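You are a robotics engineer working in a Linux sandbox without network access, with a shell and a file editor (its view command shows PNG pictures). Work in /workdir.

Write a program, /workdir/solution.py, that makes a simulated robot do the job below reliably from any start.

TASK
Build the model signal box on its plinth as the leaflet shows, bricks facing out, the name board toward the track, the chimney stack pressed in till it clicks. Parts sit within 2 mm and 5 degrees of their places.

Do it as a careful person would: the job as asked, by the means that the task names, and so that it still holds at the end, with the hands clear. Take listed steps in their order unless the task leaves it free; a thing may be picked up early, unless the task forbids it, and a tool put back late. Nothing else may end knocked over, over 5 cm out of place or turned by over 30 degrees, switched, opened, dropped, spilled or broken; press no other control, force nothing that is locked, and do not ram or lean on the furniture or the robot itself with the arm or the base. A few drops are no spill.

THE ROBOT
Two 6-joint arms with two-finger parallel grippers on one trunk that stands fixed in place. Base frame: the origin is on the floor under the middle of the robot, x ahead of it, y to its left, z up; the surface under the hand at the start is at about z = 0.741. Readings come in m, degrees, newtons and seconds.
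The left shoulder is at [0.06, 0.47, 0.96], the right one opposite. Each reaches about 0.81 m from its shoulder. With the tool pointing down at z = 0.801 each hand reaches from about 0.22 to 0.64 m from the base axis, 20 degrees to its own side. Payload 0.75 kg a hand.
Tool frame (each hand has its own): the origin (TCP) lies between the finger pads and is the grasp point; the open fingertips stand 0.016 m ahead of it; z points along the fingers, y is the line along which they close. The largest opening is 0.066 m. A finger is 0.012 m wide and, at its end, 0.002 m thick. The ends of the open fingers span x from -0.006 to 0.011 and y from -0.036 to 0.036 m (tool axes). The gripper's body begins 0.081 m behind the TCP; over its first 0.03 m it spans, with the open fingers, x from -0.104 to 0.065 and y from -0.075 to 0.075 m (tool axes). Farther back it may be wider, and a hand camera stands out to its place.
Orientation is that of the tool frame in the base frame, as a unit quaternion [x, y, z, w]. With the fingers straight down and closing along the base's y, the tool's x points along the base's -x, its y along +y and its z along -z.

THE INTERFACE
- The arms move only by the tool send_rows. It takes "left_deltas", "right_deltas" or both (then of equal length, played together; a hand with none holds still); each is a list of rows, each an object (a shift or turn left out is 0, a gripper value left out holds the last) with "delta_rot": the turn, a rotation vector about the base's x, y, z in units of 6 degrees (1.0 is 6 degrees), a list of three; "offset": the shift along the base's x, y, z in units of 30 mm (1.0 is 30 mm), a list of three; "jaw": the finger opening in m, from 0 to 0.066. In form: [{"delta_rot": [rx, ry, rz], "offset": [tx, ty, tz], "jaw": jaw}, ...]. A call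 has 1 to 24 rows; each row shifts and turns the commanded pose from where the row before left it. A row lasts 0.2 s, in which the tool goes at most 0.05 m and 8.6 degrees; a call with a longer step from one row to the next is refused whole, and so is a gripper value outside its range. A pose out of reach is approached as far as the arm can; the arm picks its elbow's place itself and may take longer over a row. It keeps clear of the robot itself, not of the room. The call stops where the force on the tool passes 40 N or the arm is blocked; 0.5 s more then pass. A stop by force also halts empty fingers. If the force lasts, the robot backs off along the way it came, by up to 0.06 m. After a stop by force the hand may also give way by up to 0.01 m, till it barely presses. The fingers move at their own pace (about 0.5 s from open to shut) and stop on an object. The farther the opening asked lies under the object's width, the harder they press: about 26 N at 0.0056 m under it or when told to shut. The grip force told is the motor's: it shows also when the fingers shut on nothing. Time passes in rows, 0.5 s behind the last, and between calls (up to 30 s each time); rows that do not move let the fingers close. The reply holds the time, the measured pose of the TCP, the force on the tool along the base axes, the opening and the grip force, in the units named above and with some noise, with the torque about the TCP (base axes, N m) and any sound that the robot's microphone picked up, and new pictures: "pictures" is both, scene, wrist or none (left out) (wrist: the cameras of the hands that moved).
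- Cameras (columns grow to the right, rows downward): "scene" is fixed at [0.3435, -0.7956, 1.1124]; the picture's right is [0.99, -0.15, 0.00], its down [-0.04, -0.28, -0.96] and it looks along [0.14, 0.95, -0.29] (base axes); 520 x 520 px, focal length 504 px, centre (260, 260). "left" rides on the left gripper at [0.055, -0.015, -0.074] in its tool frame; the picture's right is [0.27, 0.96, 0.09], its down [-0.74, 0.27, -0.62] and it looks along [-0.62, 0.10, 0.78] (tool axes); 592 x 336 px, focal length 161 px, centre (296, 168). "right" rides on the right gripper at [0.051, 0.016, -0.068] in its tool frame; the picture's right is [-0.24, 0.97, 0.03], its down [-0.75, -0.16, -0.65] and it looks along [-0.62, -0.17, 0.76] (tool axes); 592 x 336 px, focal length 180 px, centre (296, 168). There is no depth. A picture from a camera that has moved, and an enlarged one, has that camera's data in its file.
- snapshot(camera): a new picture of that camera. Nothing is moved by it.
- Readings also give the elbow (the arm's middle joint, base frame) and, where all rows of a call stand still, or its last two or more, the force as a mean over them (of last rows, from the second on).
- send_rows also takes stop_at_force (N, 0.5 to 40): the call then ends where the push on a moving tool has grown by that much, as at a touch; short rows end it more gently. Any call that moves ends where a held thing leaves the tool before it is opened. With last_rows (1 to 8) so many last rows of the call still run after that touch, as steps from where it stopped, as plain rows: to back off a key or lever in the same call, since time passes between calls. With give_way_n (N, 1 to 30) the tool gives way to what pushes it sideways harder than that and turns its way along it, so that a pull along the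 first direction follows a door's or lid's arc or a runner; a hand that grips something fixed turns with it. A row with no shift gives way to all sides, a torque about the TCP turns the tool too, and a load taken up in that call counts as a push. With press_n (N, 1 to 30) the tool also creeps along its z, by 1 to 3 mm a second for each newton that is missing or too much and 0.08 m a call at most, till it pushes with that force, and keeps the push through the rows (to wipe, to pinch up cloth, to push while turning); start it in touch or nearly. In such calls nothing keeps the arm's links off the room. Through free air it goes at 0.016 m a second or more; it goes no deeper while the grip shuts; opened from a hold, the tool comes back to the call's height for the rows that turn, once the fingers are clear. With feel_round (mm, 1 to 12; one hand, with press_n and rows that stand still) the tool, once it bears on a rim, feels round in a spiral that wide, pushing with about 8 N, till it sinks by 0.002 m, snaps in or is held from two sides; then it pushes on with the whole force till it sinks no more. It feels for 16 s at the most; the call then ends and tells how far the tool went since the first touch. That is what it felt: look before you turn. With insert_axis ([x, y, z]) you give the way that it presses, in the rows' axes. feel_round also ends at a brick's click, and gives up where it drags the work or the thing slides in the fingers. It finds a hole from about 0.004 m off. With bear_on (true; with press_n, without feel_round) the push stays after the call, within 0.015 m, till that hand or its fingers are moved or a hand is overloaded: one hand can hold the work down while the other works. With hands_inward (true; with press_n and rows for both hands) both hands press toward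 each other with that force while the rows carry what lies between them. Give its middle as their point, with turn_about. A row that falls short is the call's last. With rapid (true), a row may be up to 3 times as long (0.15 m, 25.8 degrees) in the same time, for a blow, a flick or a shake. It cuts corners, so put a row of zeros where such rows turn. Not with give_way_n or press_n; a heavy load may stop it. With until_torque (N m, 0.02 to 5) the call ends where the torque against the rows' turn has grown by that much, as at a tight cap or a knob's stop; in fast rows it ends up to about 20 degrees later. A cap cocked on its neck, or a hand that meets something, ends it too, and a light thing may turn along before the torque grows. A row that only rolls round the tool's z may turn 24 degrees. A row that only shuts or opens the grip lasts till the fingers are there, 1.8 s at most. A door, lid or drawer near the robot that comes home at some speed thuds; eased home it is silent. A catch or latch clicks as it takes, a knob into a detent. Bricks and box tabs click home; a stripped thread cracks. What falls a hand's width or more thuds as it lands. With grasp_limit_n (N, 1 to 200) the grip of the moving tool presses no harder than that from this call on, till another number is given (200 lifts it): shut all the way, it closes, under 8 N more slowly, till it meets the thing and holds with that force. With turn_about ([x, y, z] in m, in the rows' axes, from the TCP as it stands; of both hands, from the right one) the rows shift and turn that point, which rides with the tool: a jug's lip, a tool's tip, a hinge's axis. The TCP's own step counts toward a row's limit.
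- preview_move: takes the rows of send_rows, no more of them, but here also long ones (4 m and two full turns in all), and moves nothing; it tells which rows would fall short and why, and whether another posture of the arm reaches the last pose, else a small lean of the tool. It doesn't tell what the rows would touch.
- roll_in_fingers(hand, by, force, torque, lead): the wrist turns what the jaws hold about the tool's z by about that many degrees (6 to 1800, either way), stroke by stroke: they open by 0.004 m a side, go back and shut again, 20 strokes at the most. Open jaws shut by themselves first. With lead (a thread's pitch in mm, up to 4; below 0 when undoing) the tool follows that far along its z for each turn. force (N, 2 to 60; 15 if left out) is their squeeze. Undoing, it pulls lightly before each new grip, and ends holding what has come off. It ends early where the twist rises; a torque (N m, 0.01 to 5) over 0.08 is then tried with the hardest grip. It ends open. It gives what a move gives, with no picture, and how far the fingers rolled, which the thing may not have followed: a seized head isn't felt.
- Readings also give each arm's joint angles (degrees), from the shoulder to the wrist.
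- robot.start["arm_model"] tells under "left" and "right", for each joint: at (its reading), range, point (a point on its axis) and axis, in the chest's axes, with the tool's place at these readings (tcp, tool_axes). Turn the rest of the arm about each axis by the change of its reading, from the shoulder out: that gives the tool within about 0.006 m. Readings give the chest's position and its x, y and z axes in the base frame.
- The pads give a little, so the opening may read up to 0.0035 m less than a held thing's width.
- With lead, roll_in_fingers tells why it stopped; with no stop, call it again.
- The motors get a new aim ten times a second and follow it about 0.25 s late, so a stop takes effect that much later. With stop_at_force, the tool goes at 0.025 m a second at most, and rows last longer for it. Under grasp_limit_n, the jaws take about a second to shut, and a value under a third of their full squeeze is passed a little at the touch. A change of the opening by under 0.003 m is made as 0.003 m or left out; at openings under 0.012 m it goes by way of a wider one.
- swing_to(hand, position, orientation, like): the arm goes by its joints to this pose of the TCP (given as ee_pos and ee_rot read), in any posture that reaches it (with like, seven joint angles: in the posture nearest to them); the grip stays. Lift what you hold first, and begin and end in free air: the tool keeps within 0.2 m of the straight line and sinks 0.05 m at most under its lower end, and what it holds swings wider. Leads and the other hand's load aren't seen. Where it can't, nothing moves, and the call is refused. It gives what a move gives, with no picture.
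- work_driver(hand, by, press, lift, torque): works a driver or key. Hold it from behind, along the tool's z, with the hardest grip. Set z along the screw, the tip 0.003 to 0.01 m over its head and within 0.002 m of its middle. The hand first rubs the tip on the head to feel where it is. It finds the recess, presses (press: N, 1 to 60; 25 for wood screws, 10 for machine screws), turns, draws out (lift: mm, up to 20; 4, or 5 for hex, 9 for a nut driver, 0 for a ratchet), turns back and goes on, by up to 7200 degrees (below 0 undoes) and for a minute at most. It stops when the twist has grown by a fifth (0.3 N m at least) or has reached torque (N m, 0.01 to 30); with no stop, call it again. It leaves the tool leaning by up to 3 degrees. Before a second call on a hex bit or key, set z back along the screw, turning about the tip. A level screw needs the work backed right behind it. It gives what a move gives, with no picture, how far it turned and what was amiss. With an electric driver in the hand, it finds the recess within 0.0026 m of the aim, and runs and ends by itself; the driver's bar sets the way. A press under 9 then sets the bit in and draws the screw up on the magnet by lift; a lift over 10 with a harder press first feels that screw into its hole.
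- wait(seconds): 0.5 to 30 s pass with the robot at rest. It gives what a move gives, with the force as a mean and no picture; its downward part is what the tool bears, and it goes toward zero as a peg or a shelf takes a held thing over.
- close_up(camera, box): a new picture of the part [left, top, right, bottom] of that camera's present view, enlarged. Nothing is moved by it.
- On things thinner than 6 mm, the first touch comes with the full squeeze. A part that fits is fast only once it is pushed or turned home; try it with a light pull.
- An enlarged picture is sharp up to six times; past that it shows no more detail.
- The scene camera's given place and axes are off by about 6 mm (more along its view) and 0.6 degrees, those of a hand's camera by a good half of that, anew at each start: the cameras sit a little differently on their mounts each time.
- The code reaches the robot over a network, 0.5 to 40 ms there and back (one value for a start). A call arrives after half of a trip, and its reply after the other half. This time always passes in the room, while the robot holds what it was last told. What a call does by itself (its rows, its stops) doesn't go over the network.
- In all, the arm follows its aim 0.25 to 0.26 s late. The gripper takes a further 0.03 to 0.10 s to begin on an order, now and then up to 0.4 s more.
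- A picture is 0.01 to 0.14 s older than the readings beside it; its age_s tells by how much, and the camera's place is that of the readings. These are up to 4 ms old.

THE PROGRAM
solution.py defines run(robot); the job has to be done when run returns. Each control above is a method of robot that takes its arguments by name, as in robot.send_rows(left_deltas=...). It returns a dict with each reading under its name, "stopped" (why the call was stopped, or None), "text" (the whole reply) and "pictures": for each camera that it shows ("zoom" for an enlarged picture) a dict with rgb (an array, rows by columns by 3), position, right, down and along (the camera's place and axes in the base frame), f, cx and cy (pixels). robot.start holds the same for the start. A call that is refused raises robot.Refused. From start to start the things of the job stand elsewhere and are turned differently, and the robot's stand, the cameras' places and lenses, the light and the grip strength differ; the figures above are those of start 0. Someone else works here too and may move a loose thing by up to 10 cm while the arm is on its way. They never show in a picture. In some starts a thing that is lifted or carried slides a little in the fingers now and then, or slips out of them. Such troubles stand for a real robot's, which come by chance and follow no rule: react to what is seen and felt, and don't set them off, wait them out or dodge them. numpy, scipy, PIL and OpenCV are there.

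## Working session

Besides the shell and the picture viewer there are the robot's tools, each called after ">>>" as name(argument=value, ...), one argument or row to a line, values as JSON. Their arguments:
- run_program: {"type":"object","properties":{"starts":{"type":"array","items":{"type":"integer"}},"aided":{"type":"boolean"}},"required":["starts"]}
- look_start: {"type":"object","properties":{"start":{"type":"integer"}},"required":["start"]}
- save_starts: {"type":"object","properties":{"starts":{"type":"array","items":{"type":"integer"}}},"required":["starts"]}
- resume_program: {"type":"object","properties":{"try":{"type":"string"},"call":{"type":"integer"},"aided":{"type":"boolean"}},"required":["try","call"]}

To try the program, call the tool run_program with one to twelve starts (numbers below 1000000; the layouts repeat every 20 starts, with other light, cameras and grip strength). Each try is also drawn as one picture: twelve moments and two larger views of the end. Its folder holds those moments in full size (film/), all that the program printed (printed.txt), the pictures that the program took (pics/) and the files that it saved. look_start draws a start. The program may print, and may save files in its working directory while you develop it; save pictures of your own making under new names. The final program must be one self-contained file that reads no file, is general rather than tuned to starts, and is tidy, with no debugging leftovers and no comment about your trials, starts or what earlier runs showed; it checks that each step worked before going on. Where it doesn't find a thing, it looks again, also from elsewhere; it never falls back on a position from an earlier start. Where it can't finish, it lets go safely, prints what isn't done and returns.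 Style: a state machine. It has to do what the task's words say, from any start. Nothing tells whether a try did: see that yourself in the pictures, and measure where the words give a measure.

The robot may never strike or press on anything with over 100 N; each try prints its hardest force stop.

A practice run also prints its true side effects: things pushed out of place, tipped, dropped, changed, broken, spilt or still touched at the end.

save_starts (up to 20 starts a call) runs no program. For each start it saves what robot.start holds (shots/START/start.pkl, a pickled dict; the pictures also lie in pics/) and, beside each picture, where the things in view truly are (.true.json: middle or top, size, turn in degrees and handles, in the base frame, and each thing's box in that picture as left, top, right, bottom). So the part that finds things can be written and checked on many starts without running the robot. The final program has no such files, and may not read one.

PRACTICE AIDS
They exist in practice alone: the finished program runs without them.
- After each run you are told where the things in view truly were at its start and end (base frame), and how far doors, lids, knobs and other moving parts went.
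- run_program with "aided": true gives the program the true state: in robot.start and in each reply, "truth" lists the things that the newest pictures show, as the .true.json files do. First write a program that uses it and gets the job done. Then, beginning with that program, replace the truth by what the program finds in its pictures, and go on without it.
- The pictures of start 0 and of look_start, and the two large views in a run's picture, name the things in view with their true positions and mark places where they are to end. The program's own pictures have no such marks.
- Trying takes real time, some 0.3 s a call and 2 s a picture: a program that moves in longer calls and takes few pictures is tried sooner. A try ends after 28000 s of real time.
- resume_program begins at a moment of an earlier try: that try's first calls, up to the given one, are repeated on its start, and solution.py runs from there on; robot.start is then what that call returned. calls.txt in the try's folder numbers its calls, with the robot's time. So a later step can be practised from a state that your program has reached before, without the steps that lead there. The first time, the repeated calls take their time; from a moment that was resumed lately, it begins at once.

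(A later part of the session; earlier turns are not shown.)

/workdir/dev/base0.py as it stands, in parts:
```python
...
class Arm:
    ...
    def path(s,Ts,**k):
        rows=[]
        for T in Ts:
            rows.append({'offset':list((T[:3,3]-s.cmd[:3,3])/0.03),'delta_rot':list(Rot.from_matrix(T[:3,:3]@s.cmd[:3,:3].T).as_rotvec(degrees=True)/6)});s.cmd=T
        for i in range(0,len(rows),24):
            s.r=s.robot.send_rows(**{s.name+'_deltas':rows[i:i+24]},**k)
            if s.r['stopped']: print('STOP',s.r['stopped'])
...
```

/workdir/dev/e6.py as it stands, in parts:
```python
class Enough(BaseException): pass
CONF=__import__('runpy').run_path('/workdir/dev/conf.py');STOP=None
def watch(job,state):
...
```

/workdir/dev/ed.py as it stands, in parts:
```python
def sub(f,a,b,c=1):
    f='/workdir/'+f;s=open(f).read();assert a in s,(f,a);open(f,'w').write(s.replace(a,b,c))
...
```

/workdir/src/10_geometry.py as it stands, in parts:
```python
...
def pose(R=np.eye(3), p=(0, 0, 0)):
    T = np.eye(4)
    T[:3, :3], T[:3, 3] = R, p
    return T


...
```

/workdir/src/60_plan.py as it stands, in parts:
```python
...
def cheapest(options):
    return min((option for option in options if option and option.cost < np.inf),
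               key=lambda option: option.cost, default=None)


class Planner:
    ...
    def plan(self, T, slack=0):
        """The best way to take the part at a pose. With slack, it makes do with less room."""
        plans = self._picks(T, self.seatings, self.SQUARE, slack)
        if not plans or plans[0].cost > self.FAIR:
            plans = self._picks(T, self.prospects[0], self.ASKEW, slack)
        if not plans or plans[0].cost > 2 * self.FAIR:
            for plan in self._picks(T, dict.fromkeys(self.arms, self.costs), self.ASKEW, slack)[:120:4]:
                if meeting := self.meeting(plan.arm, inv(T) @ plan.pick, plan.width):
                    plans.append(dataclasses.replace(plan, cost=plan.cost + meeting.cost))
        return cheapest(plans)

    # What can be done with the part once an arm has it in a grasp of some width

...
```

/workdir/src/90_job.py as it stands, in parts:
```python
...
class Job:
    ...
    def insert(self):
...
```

```bash
cd /workdir; cat > /tmp/e.py <<'E'
import sys;sys.path.insert(0,'/workdir/dev')
from ed import *
f='src/60_plan.py'
sub(f,'''        """The best way to take the part at a pose. With slack, it makes do with less room."""''','''        """The best way to take the part at a pose. Where there is none, it makes do with less room."""''')
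sub(f,'''        return cheapest(plans)

    # What''','''        return cheapest(plans) if plans or slack else self.plan(T, 1)

    # What''')
E
python /tmp/e.py; cat src/70_rig.py; sed -n 125,220p src/50_site.py
```

```text
# ---------------------------------------------------------------------------------------------
# Moving about and looking
# ---------------------------------------------------------------------------------------------

OUTLOOKS = np.array([turn(X, sideways) @ turn(Y, forward) @ turn(Z, roll) @ DOWN for roll in range(0, 360, 20)
                     for sideways in range(-45, 46, 15) for forward in range(-75, 46, 15)])


def squaring(tool, T, share=1.0):
    """That share of the motion by which closing fingers turn a part square between them."""
    cosines = tool[:3, 1] @ T[:3, :3]
    k = np.abs(cosines).argmax()
    axis = unit(np.cross(T[:3, k] * cosines[k], tool[:3, 1]))
    return about(apply(tool, -Z * 3), rot(axis * share * np.arccos(min(abs(cosines[k]), 1))))


@dataclasses.dataclass
class Load:
    """A part in the fingers."""

    arm: Arm
    name: str
    shape: Shape
    width: float
    grip: np.ndarray         # its pose in the tool's axes
    pinched: np.ndarray      # a point of it midway between the faces that the fingers are on
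    failures: int = 0        # how many steps have gone wrong in this grip

    @property
    def body(self):
        return Body(self.shape, self.arm.tool @ self.grip)

    @property
    def centred(self):
        """The part, put midway between the fingers."""
        return Body(self.shape, self.arm.tool @ shift(-Y * apply(self.grip, self.pinched)) @ self.grip)

    @property
    def held(self):
        return self.arm.opening > min(self.width / 2, 5)

    @property
    def askew(self):
        return angle(squaring(STILL, self.grip), STILL) > 6

    def tool_for(self, T):
        return T @ inv(self.grip)


class Rig:
    """Both arms and the cameras."""

    LOOSE_HEIGHT = 62    # no loose part stands higher than this
    NEAREST = 110        # the hands stay this far ahead of the robot's middle

    def __init__(self, robot, site):
        self.site = site
        self.arms = {name: Arm(robot, name) for name in ('left', 'right')}
        self.cameras = Cameras(robot, site, self.arms)
        self.calibration, self.calibrated = None, False
        self.load = None
        self.watcher = None

    def bulk(self, arm):
        """Points on the gripper and on what it holds, in the tool's axes."""
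        points = [HAND_POINTS, finger_points(arm.opening)]
        if self.load and self.load.arm is arm:
            points.append(apply(self.load.grip, np.r_[self.load.shape.corners, self.load.shape.points[:60]]))
        return np.concatenate(points)

    def other(self, arm):
        return self.arms['left' if arm.name == 'right' else 'right']

    @property
    def onlookers(self):
        """The cameras that see the working hand."""
        return ['scene', self.watcher.name] if self.watcher else ['scene']

    def travel(self, arm, tool):
        """Goes from one pose in free air to another, with the other arm out of the way."""
        self.park(self.other(arm))
        self.cross(arm, tool)

    def park(self, arm):
        """Takes an arm out of the way; one that only watches goes first."""
        watcher, self.watcher = self.watcher, None
        for leaving in filter(None, (watcher, arm)):
            if np.abs(leaving.q - leaving.home).max() > 0.15:
                self.cross(leaving, leaving.tool_at(leaving.home))

    def park_all(self):
        for arm in sorted(self.arms.values(), key=lambda arm: -arm.tool[2, 3]):
            self.park(arm)

    def cross(self, arm, end):
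        """Goes up, across and down."""
        arm.bias = STILL
        start, points, relief = arm.tool, self.bulk(arm), self.site.relief()
        near = apart(start, end) < 80 and angle(start, end) < 25
        lows = [apply(T, points)[:, 2].min() - self.site.T[2, 3] for T in (start, end)]
        for height in (min(lows) if near else self.LOOSE_HEIGHT + 30) + np.arange(0, 320, 20):
            rises = np.maximum(height - np.array(lows), 0)
            up, down = (arm.along(between(T, shift(Z * rise) @ T, int(rise / 40) + 1), arm.posture(T))
                        for T, rise in zip((start, end), rises))
            swept = apply(arm.tool_at(np.linspace(up[-1], down[-1], 40)), points)
            if near and relief.headroom(swept, 8).min() > 10:
                break
            if relief.headroom(swept, 25).min() > 25 and swept[..., 2].min() > self.site.T[2, 3] + self.LOOSE_HEIGHT + 20:
                break
        arm.move([*up, up[-1], down[-1], *down[::-1], *arm.along([end], down[0])])

    def room_at(self, arm, tool, relief):
        return arm.leeway(tool) > 1 and relief.headroom(apply(tool, self.bulk(arm)), 16).min() > 20

    def aloft(self, arm, tool, relief):
        """Whether the hand is clear of everything at this pose, also of parts that haven't been found."""
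        nearest, _, lowest = apply(tool, self.bulk(arm)).min(0)
        return nearest > self.NEAREST and lowest > self.site.T[2, 3] + self.LOOSE_HEIGHT + 20 and self.room_at(arm, tool, relief)

    def _vantages(self, arms, target, direction, distance, past=()):
        """Arms and poses from which the target can be seen past some bodies, from about that direction."""
        relief, options = self.site.relief(), []
        for arm, farther in itertools.product(arms, (0, 50, 110)):
            tools = arm.sight_pose(target, OUTLOOKS, distance + farther)
            tools = tools[arm.leeway(tools) > 6]
            off = np.arccos(np.clip(unit((tools @ arm.mount)[:, :3, 3] - target) @ unit(direction), -1, 1))
            costs = off + 0.08 * np.linalg.norm(arm.posture(tools) - arm.q, axis=1) + farther / 500
            options += zip(costs, itertools.repeat(arm), tools)
        for _, arm, tool in sorted(options, key=lambda option: option[0]):
            eye = (tool @ arm.mount)[:3, 3]
            if self.aloft(arm, tool, relief) and not any(body.hides(target[None], eye)[0] for body in (BEAM, *past)):
                yield arm, tool

    def look_at(self, points, direction, distance, past):
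        """A view of these points from one of the hands."""
        for arm, tool in self._vantages(self.arms.values(), points.mean(0), direction, distance, past):
            self.travel(arm, tool)
            return self.cameras.close_on(arm.name, points)
        raise Trouble('no hand can get a look there')

    def post_watcher(self, worker, points, direction=None):
        """Has the idle hand look at the points where the other works; if no direction is given, from across the
        scene camera's line of sight."""
        if direction is None:
            across = unit(np.cross(Z, self.cameras.scene_pose[:3, 3] - points[0]))
            direction = unit(-across * np.sign(across[0]) - self.site.T[:3, 1]) + 0.5 * Z
        hand = [Body(HAND, shift(-Z * lower) @ worker.tool) for lower in (15, 40)]
        for arm, tool in self._vantages([self.other(worker)], points.mean(0), direction, 260):
            if max(body.hides(points, (tool @ arm.mount)[:3, 3]).mean() for body in hand) < 0.3 \
                    and arm.clearance(worker, np.linspace(arm.q, arm.posture(tool), 10)) > 55:
                self.watcher = arm
                trace('watcher', np.degrees(arm.posture(tool)), apply(inv(self.site.T), (tool @ arm.mount)[:3, 3]))
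                return self.cross(arm, tool)

    # Calibration

    def calibrate(self):
        self.park_all()
        self._spot_plinth()
        self.calibration = Calibration(self.site, self.arms.values())
        for arm in self.arms.values():
            self._fit_fingers(arm)
            for tool in self._stations(arm, 16):
                self.travel(arm, tool)
                known = len(self.calibration.sightings[arm])
                search = (60, 8, (-20, 0, 20)) if not known else (30, 4) if known < 4 else ()
                camera, fit = self.cameras.sight_plinth(arm.name, (10, 2), *search)
                trace('sight', fit.share, tw(inv(arm.camera_at(arm.q)) @ camera))
                if fit.share > 0.76:
                    self.calibration.add(arm, camera, fit.information)
            if len(self.calibration.sightings[arm]) < 6:
                raise Trouble(f'the {arm.name} camera does not find the plinth')
            self.park(arm)
        self.cameras.scene_pose, fit = self.cameras.sight_plinth('scene', (20, 2), 40, 2, (-25, 0, 25))
        trace('scene', fit.share)
        self.calibrated = True

    def _spot_plinth(self):
        """Finds roughly where the board and the plinth are, anywhere on the table."""
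        site, options = self.site, []
        view = self.cameras.whole('scene')
        view.blockers = []
        site.place(*Site.ROUGHLY)
        self.cameras.prepare(view)
        found = scan([view], [site.board, site.plinth], grid(site.T, 0, 1, range(-30, 31, 4)), grid(site.T, 240, 12), 12)
        for T in [motion @ site.T for _, motion in found[:4]]:
            site.place(T, site.scale)
            self.cameras.prepare(view)
            bodies = [site.board, site.plinth]
            start = scan([view], bodies, grid(T, 0, 1, range(-4, 5), (-16, 0, 16)), grid(T, 32, 4), 4)[0][1]
            fit = Fit([view], bodies, [], [Freedom(bodies, T, (20, 20, 20, 1, 1, 3))], (6, 4, 3, 2), start)
            options.append((fit.share, fit.motion @ T))
        _, T = max(options, key=lambda option: option[0])
        trace('spot', np.array([share for share, _ in options]))
        site.place(shift(T[:3, 3]) @ turn(Z, np.degrees(np.arctan2(T[1, 0], T[0, 0]))), site.scale)

    def _fit_fingers(self, arm):
        """Finds how the hand's camera truly sits against the fingers."""
        best, mount = 0, arm.mount
        tips = list(itertools.product((-12, 10), (-40, 40), (-16, 8)))
        for opening, place in ((48, (0, 230, 170)), (42, (-130, 330, 190)), (52, (-80, 150, 200))):
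            self.travel(arm, shift(self.site.T[:3, 3] + np.multiply(place, (1, arm.side, 1))) @ DOWN)
            arm.grip(opening)
            view = self.cameras.close_on(arm.name, apply(arm.tool, tips))
            fingers, view.blockers = fingers_at(arm.tool, arm.opening), []
            view.mask([])
            found = scan([view], fingers, grid(view.T, 0, 1, lifts=range(-10, 11, 2)), grid(view.T, 12, 1), 1.5)
            fit = best_fit([motion for _, motion in found], [view], fingers, [],
                           [Freedom(fingers, view.T, np.repeat((6, 0.3), 3))], (8, 6, 4, 3, 2, 2))
            show('fingers', [view], [finger.moved(fit.motion) for finger in fingers])
            trace('fingers', fit.share, tw(inv(arm.mount) @ inv(fit.motion @ arm.tool) @ view.T))
            if fit.share > best:
                best, mount = fit.share, inv(fit.motion @ arm.tool) @ view.T
            if best > 0.8:
                break
        arm.mount = mount
        arm.grip(WIDE_OPEN)

    def _stations(self, arm, count):
        """Poses from which the arm can see the plinth, in postures as unlike each other as can be."""
        dice, relief, tools = np.random.default_rng(0), self.site.relief(), []
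        while len(tools) < 400:
            heading, lean, roll, distance, aside = dice.uniform((0, 0, 0, 170, -190), (360, 62, 360, 330, 190))
            orientation = turn(Z, heading) @ turn(X, lean) @ turn(Z, roll) @ DOWN
            tool = arm.sight_pose(self.site.plinth.middle, orientation, distance) @ shift(arm.mount[:3, 0] * aside)
            if abs(aside) < 0.6 * distance and arm.leeway(tool) > 6 and self.aloft(arm, shift(-Z * 35) @ tool, relief):
                tools.append(tool)
        postures = arm.posture(np.array(tools))
        unlike = cdist(postures, postures, 'seuclidean')
        chosen = [unlike.max(1).argmin()]
        while len(chosen) < count:
            chosen.append(unlike[chosen].min(0).argmax())
        route = chosen[:1]
        while len(route) < count:
            route.append(min(set(chosen) - set(route), key=lambda k: np.abs(postures[k] - postures[route[-1]]).sum()))
        return [tools[k] for k in route]
        self.prepare(view)
        return view

    def prepare(self, view):
        view.mask([])
        view.balance([self.site.table, self.site.board, self.site.plinth])

    def whole(self, name):
        return self.window(name, self.lenses[name][1], 1)

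    def close_on(self, name, points, T=None):
        """A view that just holds these points."""
        f, centre, size = self.lenses[name]
        q = apply(inv(self.pose_of(name) if T is None else T), points)
        pixels = np.clip(q[:, :2] / np.maximum(q[:, 2:], 1) * f + centre, 0, size)
        low, high = pixels.min(0), pixels.max(0)
        return self.window(name, (low + high) / 2, (size / (high - low + 10)).min(), T)

    def home_in(self, view, reach, twist_reach, depths=(0,)):
        """Roughly corrects a view whose picture of the plinth may be that far off and turned."""
        site = self.site
        middle, step = site.plinth.middle, max(reach / 20, 3)
        ray = unit(middle - view.eye)
        starts = [shift(ray * depth) @ about(middle, turn(ray, degrees))
                  for degrees in range(-twist_reach, twist_reach + 1, 2) for depth in depths]
        found = scan([view], [site.board, site.plinth], starts, grid(facing(middle, ray), reach, step), 1.5 * step)
        view.move(inv(found[0][1]))
        self.prepare(view)

    @staticmethod
    def register(views, bodies, spread, others=()):
        """Finds by the edges of some bodies how far off views are that were taken from one place. The last view
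        is the closest; `spread` is the shift and turn to be expected."""
        middle = bodies[0].middle
        ray = unit(middle - views[0].eye)
        starts = [shift(ray * depth * spread[0]) @ about(middle, turn(ray, roll * spread[1]))
                  for depth, roll in itertools.product((-1, 0, 1), repeat=2)]
        start = scan(views[-1:], bodies[:1], starts, grid(facing(middle, ray), 14, 1), 1.5, [*bodies, *others])[0][1]
        return best_fit([*(nudges(bodies[0].T, 4) @ start), STILL], views, bodies, others,
                        [Freedom(bodies, views[0].T, np.repeat(spread, 3))], (12, 8, 6, 4, 3, 2))

    def sight_plinth(self, name, spread, *search):
        """A camera's pose as its pictures of the plinth and the board tell it, and the fit that says so."""
        bodies, wide = [self.site.plinth, self.site.board], self.whole(name)
        if search:
            self.home_in(wide, *search)
        wide.move(inv(self.register([wide], bodies, spread).motion))
        fit = self.register([wide, self.close_on(name, apply(bodies[0].T, bodies[0].shape.corners), wide.T)], bodies, spread)
        return inv(fit.motion) @ wide.T, fit


class Calibration:
    """Estimates the plinth's pose, the kit's scale and the arms' errors from sightings of the plinth."""

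    UNMODELLED = np.diag(np.r_[[0.3] * 3, [0.002] * 3] ** 2)

    def __init__(self, site, arms):
        self.site, self.arms = site, list(arms)
        self.start, self.start_scale = site.T, site.scale
        self.spreads = np.concatenate([[20, 20, 10, 0.03, 0.04], *[Arm.ERROR_SPREADS.ravel()] * len(self.arms)])
        self.x = np.zeros(len(self.spreads))
        self.sightings = {arm: [] for arm in self.arms}

    def add(self, arm, camera, information):
        seen = inv(self.site.T) @ camera
        seen[:3, 3] /= self.site.scale
        whiten = inv(np.linalg.cholesky(4 * inv(information) + self.UNMODELLED))
        self.sightings[arm].append((arm.q, seen, whiten))
        for _ in range(2):
            misfit = self._misfit(self.x)
            slopes = np.array([self._misfit(self.x + d) - misfit for d in np.eye(len(self.x)) * 1e-3]).T * 1e3
            weights = np.ones(len(misfit))
            for _ in range(6):
                normal = slopes.T * weights @ slopes + np.eye(len(self.x))
                change = -np.linalg.solve(normal, slopes.T @ (weights * misfit) + self.x)
                left = np.square(misfit + slopes @ change).reshape(-1, 6).mean(1)
                weights = np.repeat(1 / (1 + left / 4), 6)
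            self.x += change
        self.site.place(*self._unpack(self.x))

    def _unpack(self, x):
        values = x * self.spreads
        for arm, errors in zip(self.arms, values[5:].reshape(len(self.arms), -1, 6)):
            arm.errors = errors
        return self.start @ pose(rot(Z * values[3]), values[:3]), self.start_scale + values[4]

    def _misfit(self, x):
        T, scale = self._unpack(x)
        misfits = []
        for arm, sightings in self.sightings.items():
            if sightings:
                q, seen, whiten = (np.array(c) for c in zip(*sightings))
                seen[:, :3, 3] *= scale
                off = inv(arm.camera_at(q)) @ T @ seen
                misfits += list(np.einsum('nij,nj->ni', whiten, np.c_[off[:, :3, 3], rotvec(off[:, :3, :3])]))
        return np.concatenate(misfits)
```

```bash
cd /workdir; cat src/10_geometry.py src/72_search.py; cat dev/common.py | head -30
```

```text
# ---------------------------------------------------------------------------------------------
# Rigid motions
# ---------------------------------------------------------------------------------------------

X, Y, Z = np.eye(3)
STILL = np.eye(4)


def unit(v):
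    v = np.asarray(v, float)
    return v / np.maximum(np.linalg.norm(v, axis=-1, keepdims=True), 1e-12)


def rot(vector):
    return cv2.Rodrigues(np.asarray(vector, float))[0]


def rotvec(R):
    return Rotation.from_matrix(R).as_rotvec()


def pose(R=np.eye(3), p=(0, 0, 0)):
    T = np.eye(4)
    T[:3, :3], T[:3, 3] = R, p
    return T


def shift(p):
    return pose(p=p)


def turn(axis, degrees):
    return pose(rot(np.asarray(axis) * np.radians(degrees)))


def apply(T, points):
    if T.ndim > 2:
        return points @ T[..., :3, :3].swapaxes(-1, -2) + T[..., None, :3, 3]
    return np.asarray(points, float) @ T[:3, :3].T + T[:3, 3]


def twist(T):
    """A small motion as shift and rotation vector."""
    return np.r_[T[:3, 3], rotvec(T[:3, :3])]


def untwist(v):
    return pose(rot(v[3:]), v[:3])


def angle(A, B):
    """The turn between two poses, in degrees."""
    return np.degrees(np.arccos(np.clip((np.sum(A[:3, :3] * B[:3, :3]) - 1) / 2, -1, 1)))


def apart(A, B):
    return np.linalg.norm(A[:3, 3] - B[:3, 3])


def about(point, R):
    return pose(R[:3, :3], point - R[:3, :3] @ point)


def facing(point, direction):
    """A pose at the point with its z along the direction."""
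    return pose(Rotation.align_vectors(direction, Z)[0].as_matrix(), point)


def between(A, B, steps):
    """Evenly spaced poses that lead from one pose to another."""
    swing = rotvec(B[:3, :3] @ A[:3, :3].T)
    return [pose(rot(swing * t) @ A[:3, :3], A[:3, 3] + t * (B[:3, 3] - A[:3, 3]))
            for t in np.arange(1, steps + 1) / steps]


# ---------------------------------------------------------------------------------------------
# Shapes made of convex solids
# ---------------------------------------------------------------------------------------------

class Solid:
    """The hull of some corners. Trim shows in pictures, but neither hides nor hits anything."""

    def __init__(self, corners, material, trim=False):
        self.corners = np.array(corners, float)
        self.material = MATERIALS.index(material)
        planes = ConvexHull(self.corners).equations
        self.planes = planes[np.unique(planes.round(5) + 0.0, axis=0, return_index=True)[1]]
        self.on = np.abs(self.planes[:, :3] @ self.corners.T + self.planes[:, 3:]) < 1e-4
        self.paint = np.ptp(self.corners, axis=0).min() < 0.35
        self.trim = trim or self.paint

    def edges(self):
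        for i, j in itertools.combinations(range(len(self.planes)), 2):
            shared = self.corners[self.on[i] & self.on[j]]
            if len(shared) == 2:
                yield shared[0], shared[1], self.planes[i, :3], self.planes[j, :3]


def box(xs, ys, zs, material, trim=False):
    """A block; a single number stands for a span from minus to plus that much."""
    spans = [(-s, s) if np.isscalar(s) else s for s in (xs, ys, zs)]
    return Solid(list(itertools.product(*spans)), material, trim)


def drum(radius, zs, material, at=(0, 0), trim=False):
    ring = np.arange(16) * np.pi / 8
    return Solid([(at[0] + radius * np.cos(a), at[1] + radius * np.sin(a), z)
                  for a in ring for z in zs], material, trim)


def holed(xs, ys, zs, holes, material):
    """A slab with rectangular holes (xs, ys), cut into blocks."""
    cuts = sorted({*xs, *(x for hole in holes for x in hole[0])})
    blocks = []
    for strip in zip(cuts, cuts[1:]):
        stops = sorted([*ys, *(y for hx, hy in holes if hx[0] < np.mean(strip) < hx[1] for y in hy)])
        blocks += [box(strip, span, zs, material) for span in zip(stops[::2], stops[1::2])]
    return blocks


class Shape:
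    """A union of solids, with the edges and surface points that can show in a picture."""

    def __init__(self, solids, spacing):
        self.solids = solids
        runs = [run for solid in solids for edge in solid.edges() for run in self._runs(solid, *edge)]
        self.ends, self.inward, self.normals, self.sides = (np.array(c) for c in zip(*runs))
        surface = [np.concatenate(c) for c in zip(*(self._surface(s, spacing) for s in solids))]
        mixed = np.argsort(np.arange(len(surface[0])) * 0.618034 % 1)
        self.points, self.facing, self.materials = (c[mixed] for c in surface)
        bulk = [s for s in solids if not s.trim]
        self.hulls = [s.planes for s in bulk]
        self.lumps = [s.corners for s in bulk]
        self.coats = [(s.material, s.corners) for s in solids]
        corners = np.concatenate(self.lumps)
        self.corners = corners[ConvexHull(corners).vertices]
        self.low, self.high = corners.min(0), corners.max(0)
        self.middle = (self.low + self.high) / 2
        self.radius = np.linalg.norm(self.high - self.low) / 2

    def scaled(self, factor):
        other = copy.copy(self)
        for name in ('ends', 'points', 'corners', 'low', 'high', 'middle', 'radius'):
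            setattr(other, name, getattr(self, name) * factor)
        other.hulls = [planes * [1, 1, 1, factor] for planes in self.hulls]
        other.lumps = [corners * factor for corners in self.lumps]
        other.coats = [(material, corners * factor) for material, corners in self.coats]
        return other

    def _material_at(self, points, paint):
        found = np.full(len(points), -1)
        low, high = points.min(0), points.max(0)
        for s in self.solids:
            if (paint or not s.paint) and (s.corners.min(0) < high).all() and (s.corners.max(0) > low).all():
                found[(points @ s.planes[:, :3].T + s.planes[:, 3]).max(1) < 0] = s.material
        return found

    def _runs(self, solid, a, b, n1, n2):
        """The stretches of a solid's edge that are edges of the union too. Each comes with the
        direction, normal and material of the face on either side."""
        length = np.linalg.norm(b - a)
        if length < 0.6:
            return
        count = int(min(length * 2, 200)) + 1
        p = a + np.outer((np.arange(count) + 0.5) / count, b - a)
        d1, d2 = unit(n1 * (n1 @ n2) - n2), unit(n2 * (n1 @ n2) - n1)
        if solid.paint:
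            if abs(n2[np.ptp(solid.corners, axis=0).argmin()]) > 0.9:
                n1, d1 = n2, d2
            probes = [p + 0.1 * d1 + 0.1 * n1, p - 0.1 * d1 - 0.4 * n1]
        else:
            probes = [p + 0.1 * (u * d + v * n) for d, n in ((d1, n1), (d2, n2))
                      for u, v in ((1, 1), (-1, 1), (-1, -1))]
        kinds = zip(*(self._material_at(q, False) for q in probes))
        own, done = solid.material, 0
        for kind, group in itertools.groupby(kinds):
            ends = a + np.outer(np.array([done, done := done + len(list(group))]) / count, b - a)
            if solid.paint:
                if kind[0] < 0 <= kind[1]:
                    yield ends, (d1, -d1), (n1, n1), (own, kind[1])
            elif kind[0] < 0 and kind[3] < 0:
                yield ends, (d1, d2), (n1, n2), (own, own)
            elif kind[0] < 0 or kind[3] < 0:
                d, n, above, beyond = (d1, n1, *kind[1:3]) if kind[0] < 0 else (d2, n2, *kind[4:])
                if above >= 0:
                    yield ends, (d, n), (n, d), (own, above)
                elif beyond > own:
                    yield ends, (d, -d), (n, n), (own, beyond)

    def _surface(self, solid, spacing):
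        points, normals = [], []
        for plane, on in zip(solid.planes, solid.on):
            face = solid.corners[on]
            u = unit(min(face[1:] - face[0], key=np.linalg.norm))
            axes = np.array([u, np.cross(plane[:3], u)])
            flat = (face - face[0]) @ axes.T
            count = int(np.prod(np.ptp(flat, axis=0)) / spacing ** 2 + 0.5)
            spread = (0.5 + np.outer(np.arange(count), [0.7548777, 0.5698403])) % 1
            points.append(face[0] + (flat.min(0) + spread * np.ptp(flat, axis=0)) @ axes)
            normals.append(np.tile(plane[:3], (count, 1)))
        p, n = np.concatenate(points), np.concatenate(normals)
        keep = (p @ solid.planes[:, :3].T + solid.planes[:, 3]).max(1, initial=-1) < 1e-3
        if len(p):
            keep &= self._material_at(p + 0.02 * n, True) < 0
        return p[keep], n[keep], np.full(keep.sum(), solid.material)

    def hides(self, points, eye):
        """Whether the shape lies between each point and the eye."""
        hidden = np.zeros(len(points), bool)
        reach = np.linalg.norm(eye - points, axis=1)
        rays = (eye - points) / reach[:, None]
        to_middle = self.middle - points
        along = np.clip(np.sum(to_middle * rays, 1), 0, reach)
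        near = np.flatnonzero(np.linalg.norm(to_middle - along[:, None] * rays, axis=1) < self.radius)
        if len(near):
            p, r, far = points[near].T, rays[near].T, reach[near]
            for planes in self.hulls:
                rate = planes[:, :3] @ r + 1e-12
                t = -(planes[:, :3] @ p + planes[:, 3:] + 0.03) / rate
                enter = np.where(rate < 0, t, 0).max(0)
                leave = np.where(rate > 0, t, far).min(0)
                hidden[near[leave > np.maximum(enter, 0) + 0.05]] = True
        return hidden

    def distance(self, points):
        """About how far each point is from the shape; below zero inside it."""
        return np.min([(planes[:, :3] @ points.T + planes[:, 3:]).max(0) for planes in self.hulls], 0)


class Body:
    """A shape at a pose."""

    def __init__(self, shape, T):
        self.shape, self.T = shape, T

    @property
    def middle(self):
        return apply(self.T, self.shape.middle)

    def moved(self, motion):
        return Body(self.shape, motion @ self.T)

    def surroundings(self, margin):
        """The corners of a box round the body."""
        return apply(self.T, list(itertools.product(*zip(self.shape.low - margin, self.shape.high + margin))))

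    def spans(self, points):
        """Whether each point is right above or below the body's box."""
        local = apply(inv(self.T), points)
        return ((local > self.shape.low) & (local < self.shape.high))[..., :2].all(-1)

    def hides(self, points, eye):
        back = inv(self.T)
        return self.shape.hides(apply(back, points), apply(back, eye))

    def distance(self, points):
        return self.shape.distance(apply(inv(self.T), points))


# ---------------------------------------------------------------------------------------------
# Finding the parts
# ---------------------------------------------------------------------------------------------

@dataclasses.dataclass
class Match:
    """A pose in which the pictures may show a part, and how well they do."""

    quality: float
    name: str
    T: np.ndarray
    views: list

    def __lt__(self, other):
        return self.quality < other.quality


def jitters(centre, size):
    """Many small motions round a point, of up to some times `size` millimetres; the first is none."""
    draws = np.random.default_rng(0).normal(size=(700, 6)) * np.linspace(0, size, 700)[:, None]
    motions = np.tile(STILL, (len(draws), 1, 1))
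    motions[:, :3, :3], motions[:, :3, 3] = Rotation.from_rotvec(draws[:, 3:] * 0.07).as_matrix(), draws[:, :3]
    return shift(centre) @ motions @ shift(-centre)


class Search:
    """Looks for loose parts in what some views show besides the bodies that are known."""

    CELL, LEVELS = 3, (2.0, 8.0, 18.0, 36.0)
    LEANS = [turn(axis, degrees) for axis in (X, Y) for degrees in (-55, -28, 28, 55)]

    def __init__(self, site, views, known):
        self.site, self.views, self.known = site, views, known
        grounds = [site.board, *site.building]
        for view in views:
            view.mask([body for body in known if body not in grounds], grounds)

    def _on_ground(self, points):
        """The points of the table, the board, the plinth or its floor that lie under these."""
        site, heights = self.site, self.site.T[2, 3] + self.site.board.shape.low[2]
        decks = [(site.parts[name], site.shapes[name].high[2]) for name in site.storeys[:1]]
        for body, top in ((site.board, 0), (site.plinth, GROUND * site.scale), *decks):
            heights = np.where(body.spans(points), body.T[2, 3] + top, heights)
        return points * (1, 1, 0) + np.multiply.outer(heights, Z)

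    def _stances(self, name, yaws, leans=(STILL,)):
        """The poses in which a part touches the ground with its middle over the origin."""
        shape = self.site.shapes[name]
        for (k, rest), lean, yaw in itertools.product(enumerate(resting_turns(name)), leans, yaws):
            if k or yaw < 360 / PARTS[name].folds:
                T = turn(Z, yaw) @ lean @ rest @ shift(-shape.middle)
                yield shift(-Z * apply(T, shape.corners)[:, 2].min()) @ T

    def _likeness(self, shape, points):
        """How much each point has the shape's colours from all sides, from 0 to 1."""
        materials = np.flatnonzero(np.bincount(shape.materials) > 0.08 * len(shape.materials))
        total, weight = 0, 0.6
        for view in self.views:
            small, share = view.reduced(2), 0.3 if view.camera == 'scene' else 1
            evidence = np.max([small.evidence(2 * k + side) for k in materials for side in (0, 1)], 0)
            values = sample(np.dstack([np.clip(evidence + 0.6, 0, 1) * small.free, small.free]), small.project(points))
            total, weight = total + share * values[..., 0], weight + share * values[..., 1]
        return (total / weight) ** 2

    def spots(self, name, count):
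        """The places where something of about the part's colours and outline stands."""
        def cells(xs, ys):
            return np.stack(np.meshgrid(np.arange(*xs, self.CELL), np.arange(*ys, self.CELL), self.LEVELS), -1)

        shape = self.site.shapes[name]
        area = cells((-450, 450), (-210, 280))
        points = self._on_ground(apply(self.site.T, area)) + area * Z
        likeness, rating = self._likeness(shape, points), -1
        half = (shape.radius // self.CELL + 3) * self.CELL
        near = cells((-half, half + 1), (-half, half + 1))
        for T in self._stances(name, range(0, 360, 10 if shape.radius > 45 else 20)):
            inside = Body(shape, T).distance(near.reshape(-1, 3)).reshape(near.shape[:3]) < 1.5
            hull = ConvexHull(apply(T, shape.corners)).equations
            around = np.abs((near @ hull[:, :3].T + hull[:, 3]).max(-1) - 7) < 3
            kernel = inside / inside.sum() - around / around.sum()
            rating = np.maximum(rating, sum(cv2.filter2D(likeness[..., k], -1, kernel[..., k]) for k in range(len(self.LEVELS))))
        places, spots = points[:, :, 1], []
        for _ in range(count):
            spots.append(places[np.unravel_index(rating.argmax(), rating.shape)])
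            rating[np.linalg.norm(places - spots[-1], axis=-1) < 10 + shape.radius / 3] = -1
        return spots

    def _views_of(self, point):
        """The views that show a point best; of the scene camera, only one."""
        def plainness(view):
            pixel = view.project(point)
            return view.sees(point[None], view.blockers)[0] - np.abs(pixel / view.size - 0.5).max()

        ranked = sorted((view for view in self.views if view.frames(point)), key=plainness, reverse=True)
        best = [view for view in ranked if view.camera != 'scene'][:4] + [view for view in ranked if view.camera == 'scene'][:1]
        for view in set(self.views) - set(best):
            view.forget()
        return best

    def _guesses(self, name, spot, leans):
        """Scores and poses of a part that rests on the ground near a spot, the best first."""
        shape, views, found = self.site.shapes[name], self._views_of(spot), []
        step = 1.5 + shape.radius / 25
        motions = grid(shift(spot), 7 + shape.radius / 10, step, (-10, 0, 10))
        motions[:, 2, 3] += self._on_ground(apply(motions, spot[None])[:, 0])[:, 2]
        central = motions[len(motions) // 2]
        for stance in self._stances(name, range(0, 360, 30), leans):
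            T = shift((*spot[:2], 0)) @ stance
            scores = sweep(views, [Body(shape, central @ T)], motions @ inv(central), step, self.known)
            found.append((scores.max(), motions[scores.argmax()] @ T))
        return sorted(found, key=lambda guess: -guess[0])

    def _polish(self, name, T):
        """The best match near a pose, in which the part may also lean."""
        body = Body(self.site.shapes[name], T)
        views = self._views_of(body.middle)
        for size in (3, 3, 2, 1.3, 0.8):
            body = body.moved(scan(views, [body], [STILL], jitters(body.middle, size), 1 + size / 2, self.known)[0][1])
        freedoms = [Freedom([body], shift(body.middle), (1, 1, 1, 4, 4, 4)), *unsteady(views)]
        fit = Fit(views, [body], self.known, freedoms, (4, 3, 2, 2))
        body, views = body.moved(fit.motion), [view.moved(fit.motion_of(view)) for view in views]
        score = sweep(views, [body], STILL[None], 1.2, self.known, (1, 1))[0]
        return Match(score + fit.share * min(len(views) / 2, 1), name, body.T, views)

    def _right_way_round(self, match, names):
        """Tells by the colours which way round the part lies, and which of the parts with that outline it is."""
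        def colours(option):
            body = Body(self.site.shapes[option[0]], option[1])
            return sweep(match.views, [body], STILL[None], 0.8, self.known, (1, 0))[0] + 0.02 * body.T[2, 2]

        middle = self.site.shapes[match.name].middle * Z
        poses = [match.T, *(match.T @ about(middle, turn(axis, 180)) for axis in (X, Y, Z))]
        name, T = max(itertools.product(names, poses), key=colours)
        return match if T is match.T and name == match.name else self._polish(name, T)

    def match(self, name, spots, twins, leans=(STILL,), hunches=()):
        """The best match near any of the spots, or of the poses given as hunches. It may turn out to be one
        of the part's twins."""
        guesses = [guess for spot in spots for guess in self._guesses(name, spot, leans)[:2 + len(leans)]]
        poses = [T for _, T in sorted(guesses, key=lambda guess: -guess[0])[:4 + len(leans)]]
        return self._right_way_round(max(self._polish(name, T) for T in (*hunches, *poses)), [name, *twins])

import pickle,time
np.set_printoptions(precision=2,suppress=True,linewidth=200)
TN={'floor':'socketed floor','stairs':'green stair unit','desk':'model desk','stove':'model stove','cabin':'glazed cabin','roof':'slate roof','chimney':'brick chimney stack','plinth':'signal box plinth','board':'signal box kit board'}
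def tpose(t): return pose(rot([0,0,np.radians(t['yaw'])]),[t['centre'][0]*1000,t['centre'][1]*1000,t['foot_top_z'][0]*1000])
def tw(T): return twist(T)*[1,1,1,57.3,57.3,57.3]
def draw(v,bs,sc=1,others=(),g=0.75):
    im=cv2.resize((255*(v.rgb/255.)**g).astype(np.uint8),None,fx=sc,fy=sc,interpolation=cv2.INTER_CUBIC)
    for i,b in enumerate(bs):
        o=Outline(v,b,(*v.blockers,*bs,*others),6)
        for p,d in zip(o.pixels,o.along): cv2.line(im,tuple((((p-d*.25+.5)*sc-.5)*16).astype(int)),tuple((((p+d*.25+.5)*sc-.5)*16).astype(int)),(0,255,255) if i else (255,0,255),1,cv2.LINE_AA,4)
    return im
def true_body(site,name,t):
    sh=site.shapes[name];c=np.array(t['centre'])*1000
    if t['tilt']<10: return Body(sh,shift(c)@turn(Z,t['yaw'])@shift(-sh.middle))
    if t['tilt']>50: return Body(sh,shift(c)@turn(Z,t['yaw'])@resting_turns(name)[1]@shift(-sh.middle))
    return Body(sh,shift(c)@turn(Z,t['yaw'])@shift(-sh.middle))
```

```bash
cd /workdir; cat src/30_vision.py
```

```text
# ---------------------------------------------------------------------------------------------
# Matching shapes with pictures
# ---------------------------------------------------------------------------------------------

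def sample(image, pixels):
    """The image's values at an array of pixel positions; zero outside it."""
    flat = np.asarray(pixels, np.float32).reshape(len(pixels), -1, 2)
    return cv2.remap(image, flat, None, cv2.INTER_LINEAR).reshape(pixels.shape[:-1] + image.shape[2:])


class View:
    """A picture, its camera's pose and lens, and the pieces of the robot that stand in its way."""

    def __init__(self, camera, rgb, f, centre, T, blockers=()):
        self.camera, self.rgb, self.f, self.centre, self.T = camera, rgb, f, centre, T
        self.blockers = list(blockers)
        self.size = np.array(rgb.shape[1::-1])
        self.cast = np.zeros(3, np.float32)
        self.free = np.ones(rgb.shape[:2], np.float32)
        self.grounds = dict.fromkeys((WOOD, TABLE), np.ones(rgb.shape[:2], np.uint8))
        self._cache = {}

    def _cached(self, key, make):
        if key not in self._cache:
            self._cache[key] = make()
        return self._cache[key]

    def forget(self):
        """Drops all that has been worked out from the picture."""
        self._cache.clear()

    @property
    def eye(self):
        return self.T[:3, 3]

    @property
    def smooth(self):
        return self._cached('smooth', lambda: cv2.GaussianBlur(self.rgb.astype(np.float32), (0, 0), 0.7))

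    @property
    def tones(self):
        """Redness, blueness and brightness, on a log scale."""
        mix = np.array([[1, -1, 0], [0, -1, 1], [1 / 3, 1 / 3, 1 / 3]])
        return self._cached('tones', lambda: cv2.transform(np.log(self.smooth + 10), mix))

    def move(self, motion):
        self.T, self.blockers = motion @ self.T, [body.moved(motion) for body in self.blockers]
        return self

    def moved(self, motion):
        return copy.copy(self).move(motion)

    def project(self, points):
        q = apply(inv(self.T), points)
        return q[..., :2] / np.maximum(q[..., 2:], 0.01) * self.f + self.centre

    def pixels_per_mm(self, point):
        return self.f / max((point - self.eye) @ self.T[:3, 2], 1)

    def frames(self, points, border=3):
        pixels = self.project(points)
        return ((pixels > border) & (pixels < self.size - 1 - border)).all(-1)

    def sees(self, points, bodies):
        seen = np.ones(len(points), bool)
        for body in bodies:
            seen[seen] = ~body.hides(points[seen], self.eye)
        return seen

    def reduced(self, factor):
        """The same view with pixels about that many times as large."""
        factor = 2 ** (max(round(2 * np.log2(factor)), 0) / 2)

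        def shrunk(image):
            return cv2.resize(image, None, fx=1 / factor, fy=1 / factor, interpolation=cv2.INTER_AREA)

        def make():
            small = View(self.camera, shrunk(self.rgb), self.f / factor, (self.centre + 0.5) / factor - 0.5, self.T)
            small.cast, small.free = self.cast, shrunk(self.free)
            small.grounds = {material: shrunk(region) for material, region in self.grounds.items()}
            return small

        small = self._cached(factor, make)
        small.T, small.blockers = self.T, self.blockers
        return small

    def _cover(self, lumps):
        covered = np.zeros(self.free.shape, np.uint8)
        for corners in lumps:
            if ((corners - self.eye) @ self.T[:3, 2]).min() > 0:
                outline = np.clip(self.project(corners), -3e4, 3e4).round().astype(np.int32)
                cv2.fillConvexPoly(covered, cv2.convexHull(outline), 1)
        return covered

    def mask(self, bodies, grounds=()):
        """Leaves the pixels that these bodies and the blockers cover out of all searches. The materials of
        the grounds count as background wherever these are; the table does so round the board."""
        rim = np.ones((5, 5))
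        lumps = [apply(body.T, corners) for body in (*self.blockers, *bodies) for corners in body.shape.lumps]
        self.free = np.float32(1 - cv2.dilate(self._cover(lumps), rim))
        if grounds:
            coats = [(material, apply(body.T, corners)) for body in grounds for material, corners in body.shape.coats]
            regions = {k: self._cover(corners for material, corners in coats if material == k) for k in dict(coats)}
            regions[TABLE] = 1 - regions[WOOD]
            self.grounds = {k: cv2.dilate(region, rim, iterations=2) for k, region in regions.items() if region.any()}
        self.forget()

    def balance(self, bodies):
        """Finds the picture's exposure and colour cast from the bodies that it is known to show."""
        differences = []
        for body in bodies:
            points, looks, _ = facets(self, body, bodies, 6000, True)
            if len(points):
                pixels = self.project(points)
                differences += list((sample(self.tones, pixels) - LOOK_TONES[looks])[sample(self.free, pixels) > 0.9])
        if len(differences) < 10:
            differences = self.tones[self.free == self.free.max()][::20] - LOOK_TONES[0]
        self.cast = np.median(differences, 0).astype(np.float32)
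        self.forget()

    def _likeness(self, look):
        spread = LOOK_SPREADS[look]
        mix = np.c_[np.diag(1 / spread), -(LOOK_TONES[look] + self.cast) / spread]
        distance = cv2.transform(np.square(cv2.transform(self.tones, mix)), np.ones((1, 3)))
        return np.float32(1 / spread.prod()) / np.square(np.square(1 + distance / 6))

    def _background(self, but):
        return self._cached(('background', but), lambda: sum(
            region * self._likeness(2 * k + side) for k, region in self.grounds.items() for side in (0, 1) if k != but))

    def evidence(self, look):
        """From 1 where a pixel has that look to -1 where it has that of the background."""
        def make():
            own, ground = self._likeness(look), self._background(look // 2 if look // 2 in (WOOD, TABLE) else None)
            return (own - ground - 20) / (own + ground + 40) * self.free

        return self._cached(('evidence', look), make)

    @property
    def grain(self):
        """The strength of the edges, as a vector at twice the angle of their normal."""
        def make():
            image = np.log(self.smooth + 25)
            gx, gy = cv2.Sobel(image, -1, 1, 0), cv2.Sobel(image, -1, 0, 1)
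            xx, xy, yy = (cv2.transform(m, np.ones((1, 3))) for m in (gx * gx, gx * gy, gy * gy))
            return np.dstack([xx - yy, 2 * xy]) * (self.free / (xx + yy + 0.5))[..., None]

        return self._cached('grain', make)


def facets(view, body, bodies, most, framed):
    """Points of the body's surface that face the camera, with their looks and apparent shares of it."""
    shape = body.shape
    points, normals = apply(body.T, shape.points[:most]), shape.facing[:most] @ body.T[:3, :3].T
    slant = np.sum(normals * unit(view.eye - points), 1)
    keep = (slant > 0.15) & (view.frames(points) if framed else True)
    keep[keep] = view.sees(points[keep], bodies)
    looks = 2 * shape.materials[:most] + (normals[:, 2] < 0.5)
    return points[keep], looks[keep], slant[keep] / len(points)


class Outline:
    """Pieces of a body's edges, each some pixels long, that a view can see past the given bodies."""

    def __init__(self, view, body, bodies, length, framed=True):
        shape = body.shape
        ends = apply(body.T, shape.ends)
        span = np.linalg.norm(np.diff(view.project(ends), axis=1)[:, 0], axis=1)
        count = np.where(span > 2.5, np.clip(np.round(span / length), 1, 150), 0).astype(int)
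        k = np.repeat(np.arange(len(count)), count)
        steps = (ends[k, 1] - ends[k, 0]) / count[k, None]
        points = ends[k, 0] + steps * (np.arange(len(k)) - (np.cumsum(count) - count)[k] + 0.5)[:, None]
        normals = shape.normals[k] @ body.T[:3, :3].T
        facing = np.einsum('nkj,nj->nk', normals, view.eye - points) > 0
        bend = np.sum(normals[:, 0] * normals[:, 1], 1)
        rounded = (bend > 0.9) & (bend < 0.999) & facing.all(1)
        keep = facing.any(1) & ~rounded & (view.frames(points, 4) if framed else True)
        keep[keep] = view.sees(points[keep], bodies)
        self.points, self.runs = points[keep], k[keep]
        self.pixels = view.project(self.points)
        self.along = (view.project(self.points + 0.01 * steps[keep]) - self.pixels) * 100
        self.across = unit(self.along) @ np.array([[0, 1], [-1, 0]])
        crease = facing[keep].all(1) & (shape.sides[self.runs, 0] == shape.sides[self.runs, 1])
        self.weights = np.minimum(np.linalg.norm(self.along, axis=1) / length, 1) * np.where(crease, 0.5, 1)
        self.weights[shape.sides[self.runs, 0] == SLEEPER] *= 0.2    # one looks like the next

    def steps_nearby(self, view, reach):
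        """The steps in colour across each piece: how far off they lie and how clear they are."""
        across, along = np.arange(-reach - 2, reach + 3), np.linspace(-0.4, 0.4, 5)
        grid = (self.pixels[:, None, None] + self.along[:, None, None] * along[:, None, None]
                + self.across[:, None, None] * across[:, None])
        profile = sample(view.smooth, np.clip(grid, 0, view.size - 1)).mean(1)
        slope = np.linalg.norm((profile[:, 2:] - profile[:, :-2]) / (profile.mean(1, keepdims=True) + 25), axis=2)
        before, at, after = slope[:, :-2], slope[:, 1:-1], slope[:, 2:]
        peak = (at >= before) & (at > after) & (at > 0.04)
        fraction = np.where(peak, 0.5 * (before - after) / np.minimum(before - 2 * at + after, -1e-6), 0)
        return across[2:-2] + fraction, np.where(peak, at / (at + 0.15), 0)


def sweep(views, bodies, motions, step, others=(), blend=(0.5, 1)):
    """How well the bodies match the views, in a blend of colours and edges, after each of these motions."""
    total, weight = np.zeros(len(motions)), np.full(len(motions), 0.3)
    for whole, body in itertools.product(views, bodies):
        scale = whole.pixels_per_mm(body.middle)
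        inside = np.flatnonzero(whole.frames(apply(motions, body.middle[None])[:, 0], -0.5 * body.shape.radius * scale))
        if not len(inside):
            continue
        view = whole.reduced(step * scale / 2)
        lens = np.array([[view.f, 0, view.centre[0]], [0, view.f, view.centre[1]], [0, 0, 1]]) @ inv(view.T)[:3]
        lenses = np.ascontiguousarray((lens @ motions[inside]).transpose(1, 2, 0), np.float32)

        def read(image, points):
            u, v, w = np.c_[points, np.ones(len(points))].astype(np.float32) @ lenses
            w = np.maximum(w, 1)
            return cv2.remap(image, u / w, v / w, cv2.INTER_LINEAR)

        points, looks, areas = facets(view, body, (*bodies, *others), 400 if len(motions) > 1 else 6000, False)
        length = max(3.0, body.shape.radius * view.pixels_per_mm(body.middle) / 6)
        outline = Outline(view, body, (*bodies, *others), length, False)
        if len(points) < 10 or len(outline.points) < 5:
            continue
        colour = sum(areas[looks == k] @ read(view.evidence(k), points[looks == k]) for k in set(looks))
        nx, ny = outline.across.T
        wanted = np.c_[nx * nx - ny * ny, 2 * nx * ny] * (outline.weights / outline.weights.sum())[:, None]
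        edges = np.einsum('nmk,nk->m', read(view.grain, outline.points), wanted.astype(np.float32))
        broadness = min(7 * areas.sum(), 1)
        total[inside] += broadness * (blend[0] * colour / areas.sum() + blend[1] * edges)
        weight[inside] += broadness * read(view.free, points[::4]).mean(0)
    return total / weight


def grid(anchor, reach, step, turns=(0,), lifts=(0,)):
    """Motions that shift things over a disc in the anchor's x and y, turn them about its z and
    lift them along it."""
    marks = np.arange(-(reach // step), reach // step + 1) * step
    spots = [(x, y, z) for x in marks for y in marks for z in lifts if np.hypot(x, y) <= reach + step / 2]
    local = np.tile([turn(Z, degrees) for degrees in turns], (len(spots), 1, 1))
    local[:, :3, 3] = np.repeat(spots, len(turns), 0)
    return anchor @ local @ inv(anchor)


def scan(views, bodies, starts, motions, step, others=()):
    """For each motion to start with, the best one to follow it: scores and whole motions, the best first."""
    found = []
    for start in starts:
        scores = sweep(views, [body.moved(start) for body in bodies], motions, step, others)
        found.append((scores.max(), motions[scores.argmax()] @ start))
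    return sorted(found, key=lambda item: -item[0])


class Freedom:
    """A small motion that some bodies and views may have made together. It is known to about
    `spread`: three shifts along the anchor's axes and three turns about them, in degrees."""

    def __init__(self, members, anchor, spread):
        self.members, self.anchor = members, anchor
        self.spread = np.r_[spread[:3], np.radians(spread[3:])]


def unsteady(views, factor=1):
    """The freedoms that stand for how well the cameras' poses are known."""
    return [Freedom([view], view.T, factor * np.repeat((0.3, 0.03) if view.camera == 'scene' else (0.6, 0.15), 3))
            for view in views]


class Fit:
    """The motions that lay some bodies' edges on those in the views. The first freedom is the main
    one and begins with `start`."""

    def __init__(self, views, bodies, others, freedoms, reaches=(8, 6, 4, 3, 2), start=STILL):
        self.freedoms, self.x = freedoms, np.zeros((len(freedoms), 6))
        self.x[0] = twist(inv(freedoms[0].anchor) @ start @ freedoms[0].anchor)
        prior = np.diag(1 / np.concatenate([freedom.spread for freedom in freedoms]) ** 2)
        self.information, self.tallies = prior, {}
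        for reach in reaches:
            moved = {thing: thing.moved(self.motion_of(thing)) for thing in (*views, *bodies)}
            rows = {(view, body): row for view in views for body in bodies
                    if (row := self._rows(view, body, moved, [*map(moved.get, bodies), *others], reach))}
            if not rows:
                break
            slopes, offsets, clarity, weights = (np.concatenate(c) for c in zip(*rows.values()))
            change, each = np.zeros(self.x.size), np.arange(len(slopes))
            for width in np.geomspace(reach / 2, max(reach / 5, 0.6), 6):
                votes = clarity / (1 + ((offsets - (slopes @ change)[:, None]) / width) ** 2 / 2) ** 2
                best = votes.argmax(1)
                trust = votes[each, best] * weights / width ** 2
                self.information = slopes.T * trust @ slopes + prior
                pull = slopes.T @ (trust * offsets[each, best]) - prior @ self.x.ravel()
                change = np.linalg.solve(self.information, pull)
            self.x = np.array([twist(untwist(step) @ untwist(x)) for step, x in zip(change.reshape(-1, 6), self.x)])
            firsts = np.cumsum([0, *(len(row[0]) for row in rows.values())])[:-1]
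            self.tallies = dict(zip(rows, np.add.reduceat(np.c_[weights * (votes[each, best] > 0.1), weights], firsts)))

    def _rows(self, view, body, moved, hiding, reach):
        camera = moved[view]
        outline = Outline(camera, moved[body], (*camera.blockers, *hiding), 12)
        if not len(outline.points):
            return None
        q = apply(inv(camera.T), outline.points)
        pull = np.c_[outline.across, -np.sum(outline.across * q[:, :2], 1) / q[:, 2]] * (camera.f / q[:, 2:])
        slopes = np.zeros((len(q), len(self.freedoms), 6))
        for k, freedom in enumerate(self.freedoms):
            if sign := (body in freedom.members) - (view in freedom.members):
                local = sign * pull @ camera.T[:3, :3].T @ freedom.anchor[:3, :3]
                slopes[:, k] = np.c_[local, np.cross(apply(inv(freedom.anchor), outline.points), local)]
        return slopes.reshape(len(q), -1), *outline.steps_nearby(view, reach), outline.weights

    def _motions(self):
        return [freedom.anchor @ untwist(x) @ inv(freedom.anchor) for freedom, x in zip(self.freedoms, self.x)]

    @property
    def motion(self):
        return self._motions()[0]

    def motion_of(self, thing):
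        motions = [motion for motion, freedom in zip(self._motions(), self.freedoms) if thing in freedom.members]
        return functools.reduce(np.matmul, motions, STILL)

    def tally(self, *things):
        """How many pieces of edge, of these bodies and in these views, were found and how many sought."""
        return sum((tally for pair, tally in self.tallies.items() if set(things) <= set(pair)), np.zeros(2))

    def share_of(self, *things):
        found, sought = self.tally(*things)
        return found / (sought + 1)

    @property
    def share(self):
        return self.share_of()


def best_fit(starts, *terms):
    """The best of the fits that begin with these motions; a very good one ends the search."""
    best = None
    for start in starts:
        fit = Fit(*terms, start=start)
        if not best or fit.share > best.share + 0.01:
            best = fit
        if best.share > 0.85:
            break
    return best


def nudges(T, size):
    """No motion, then shifts either way along the axes of a pose."""
    return [STILL, *(shift(sign * size * axis) for axis in T[:3, :3].T for sign in (1, -1))]
```

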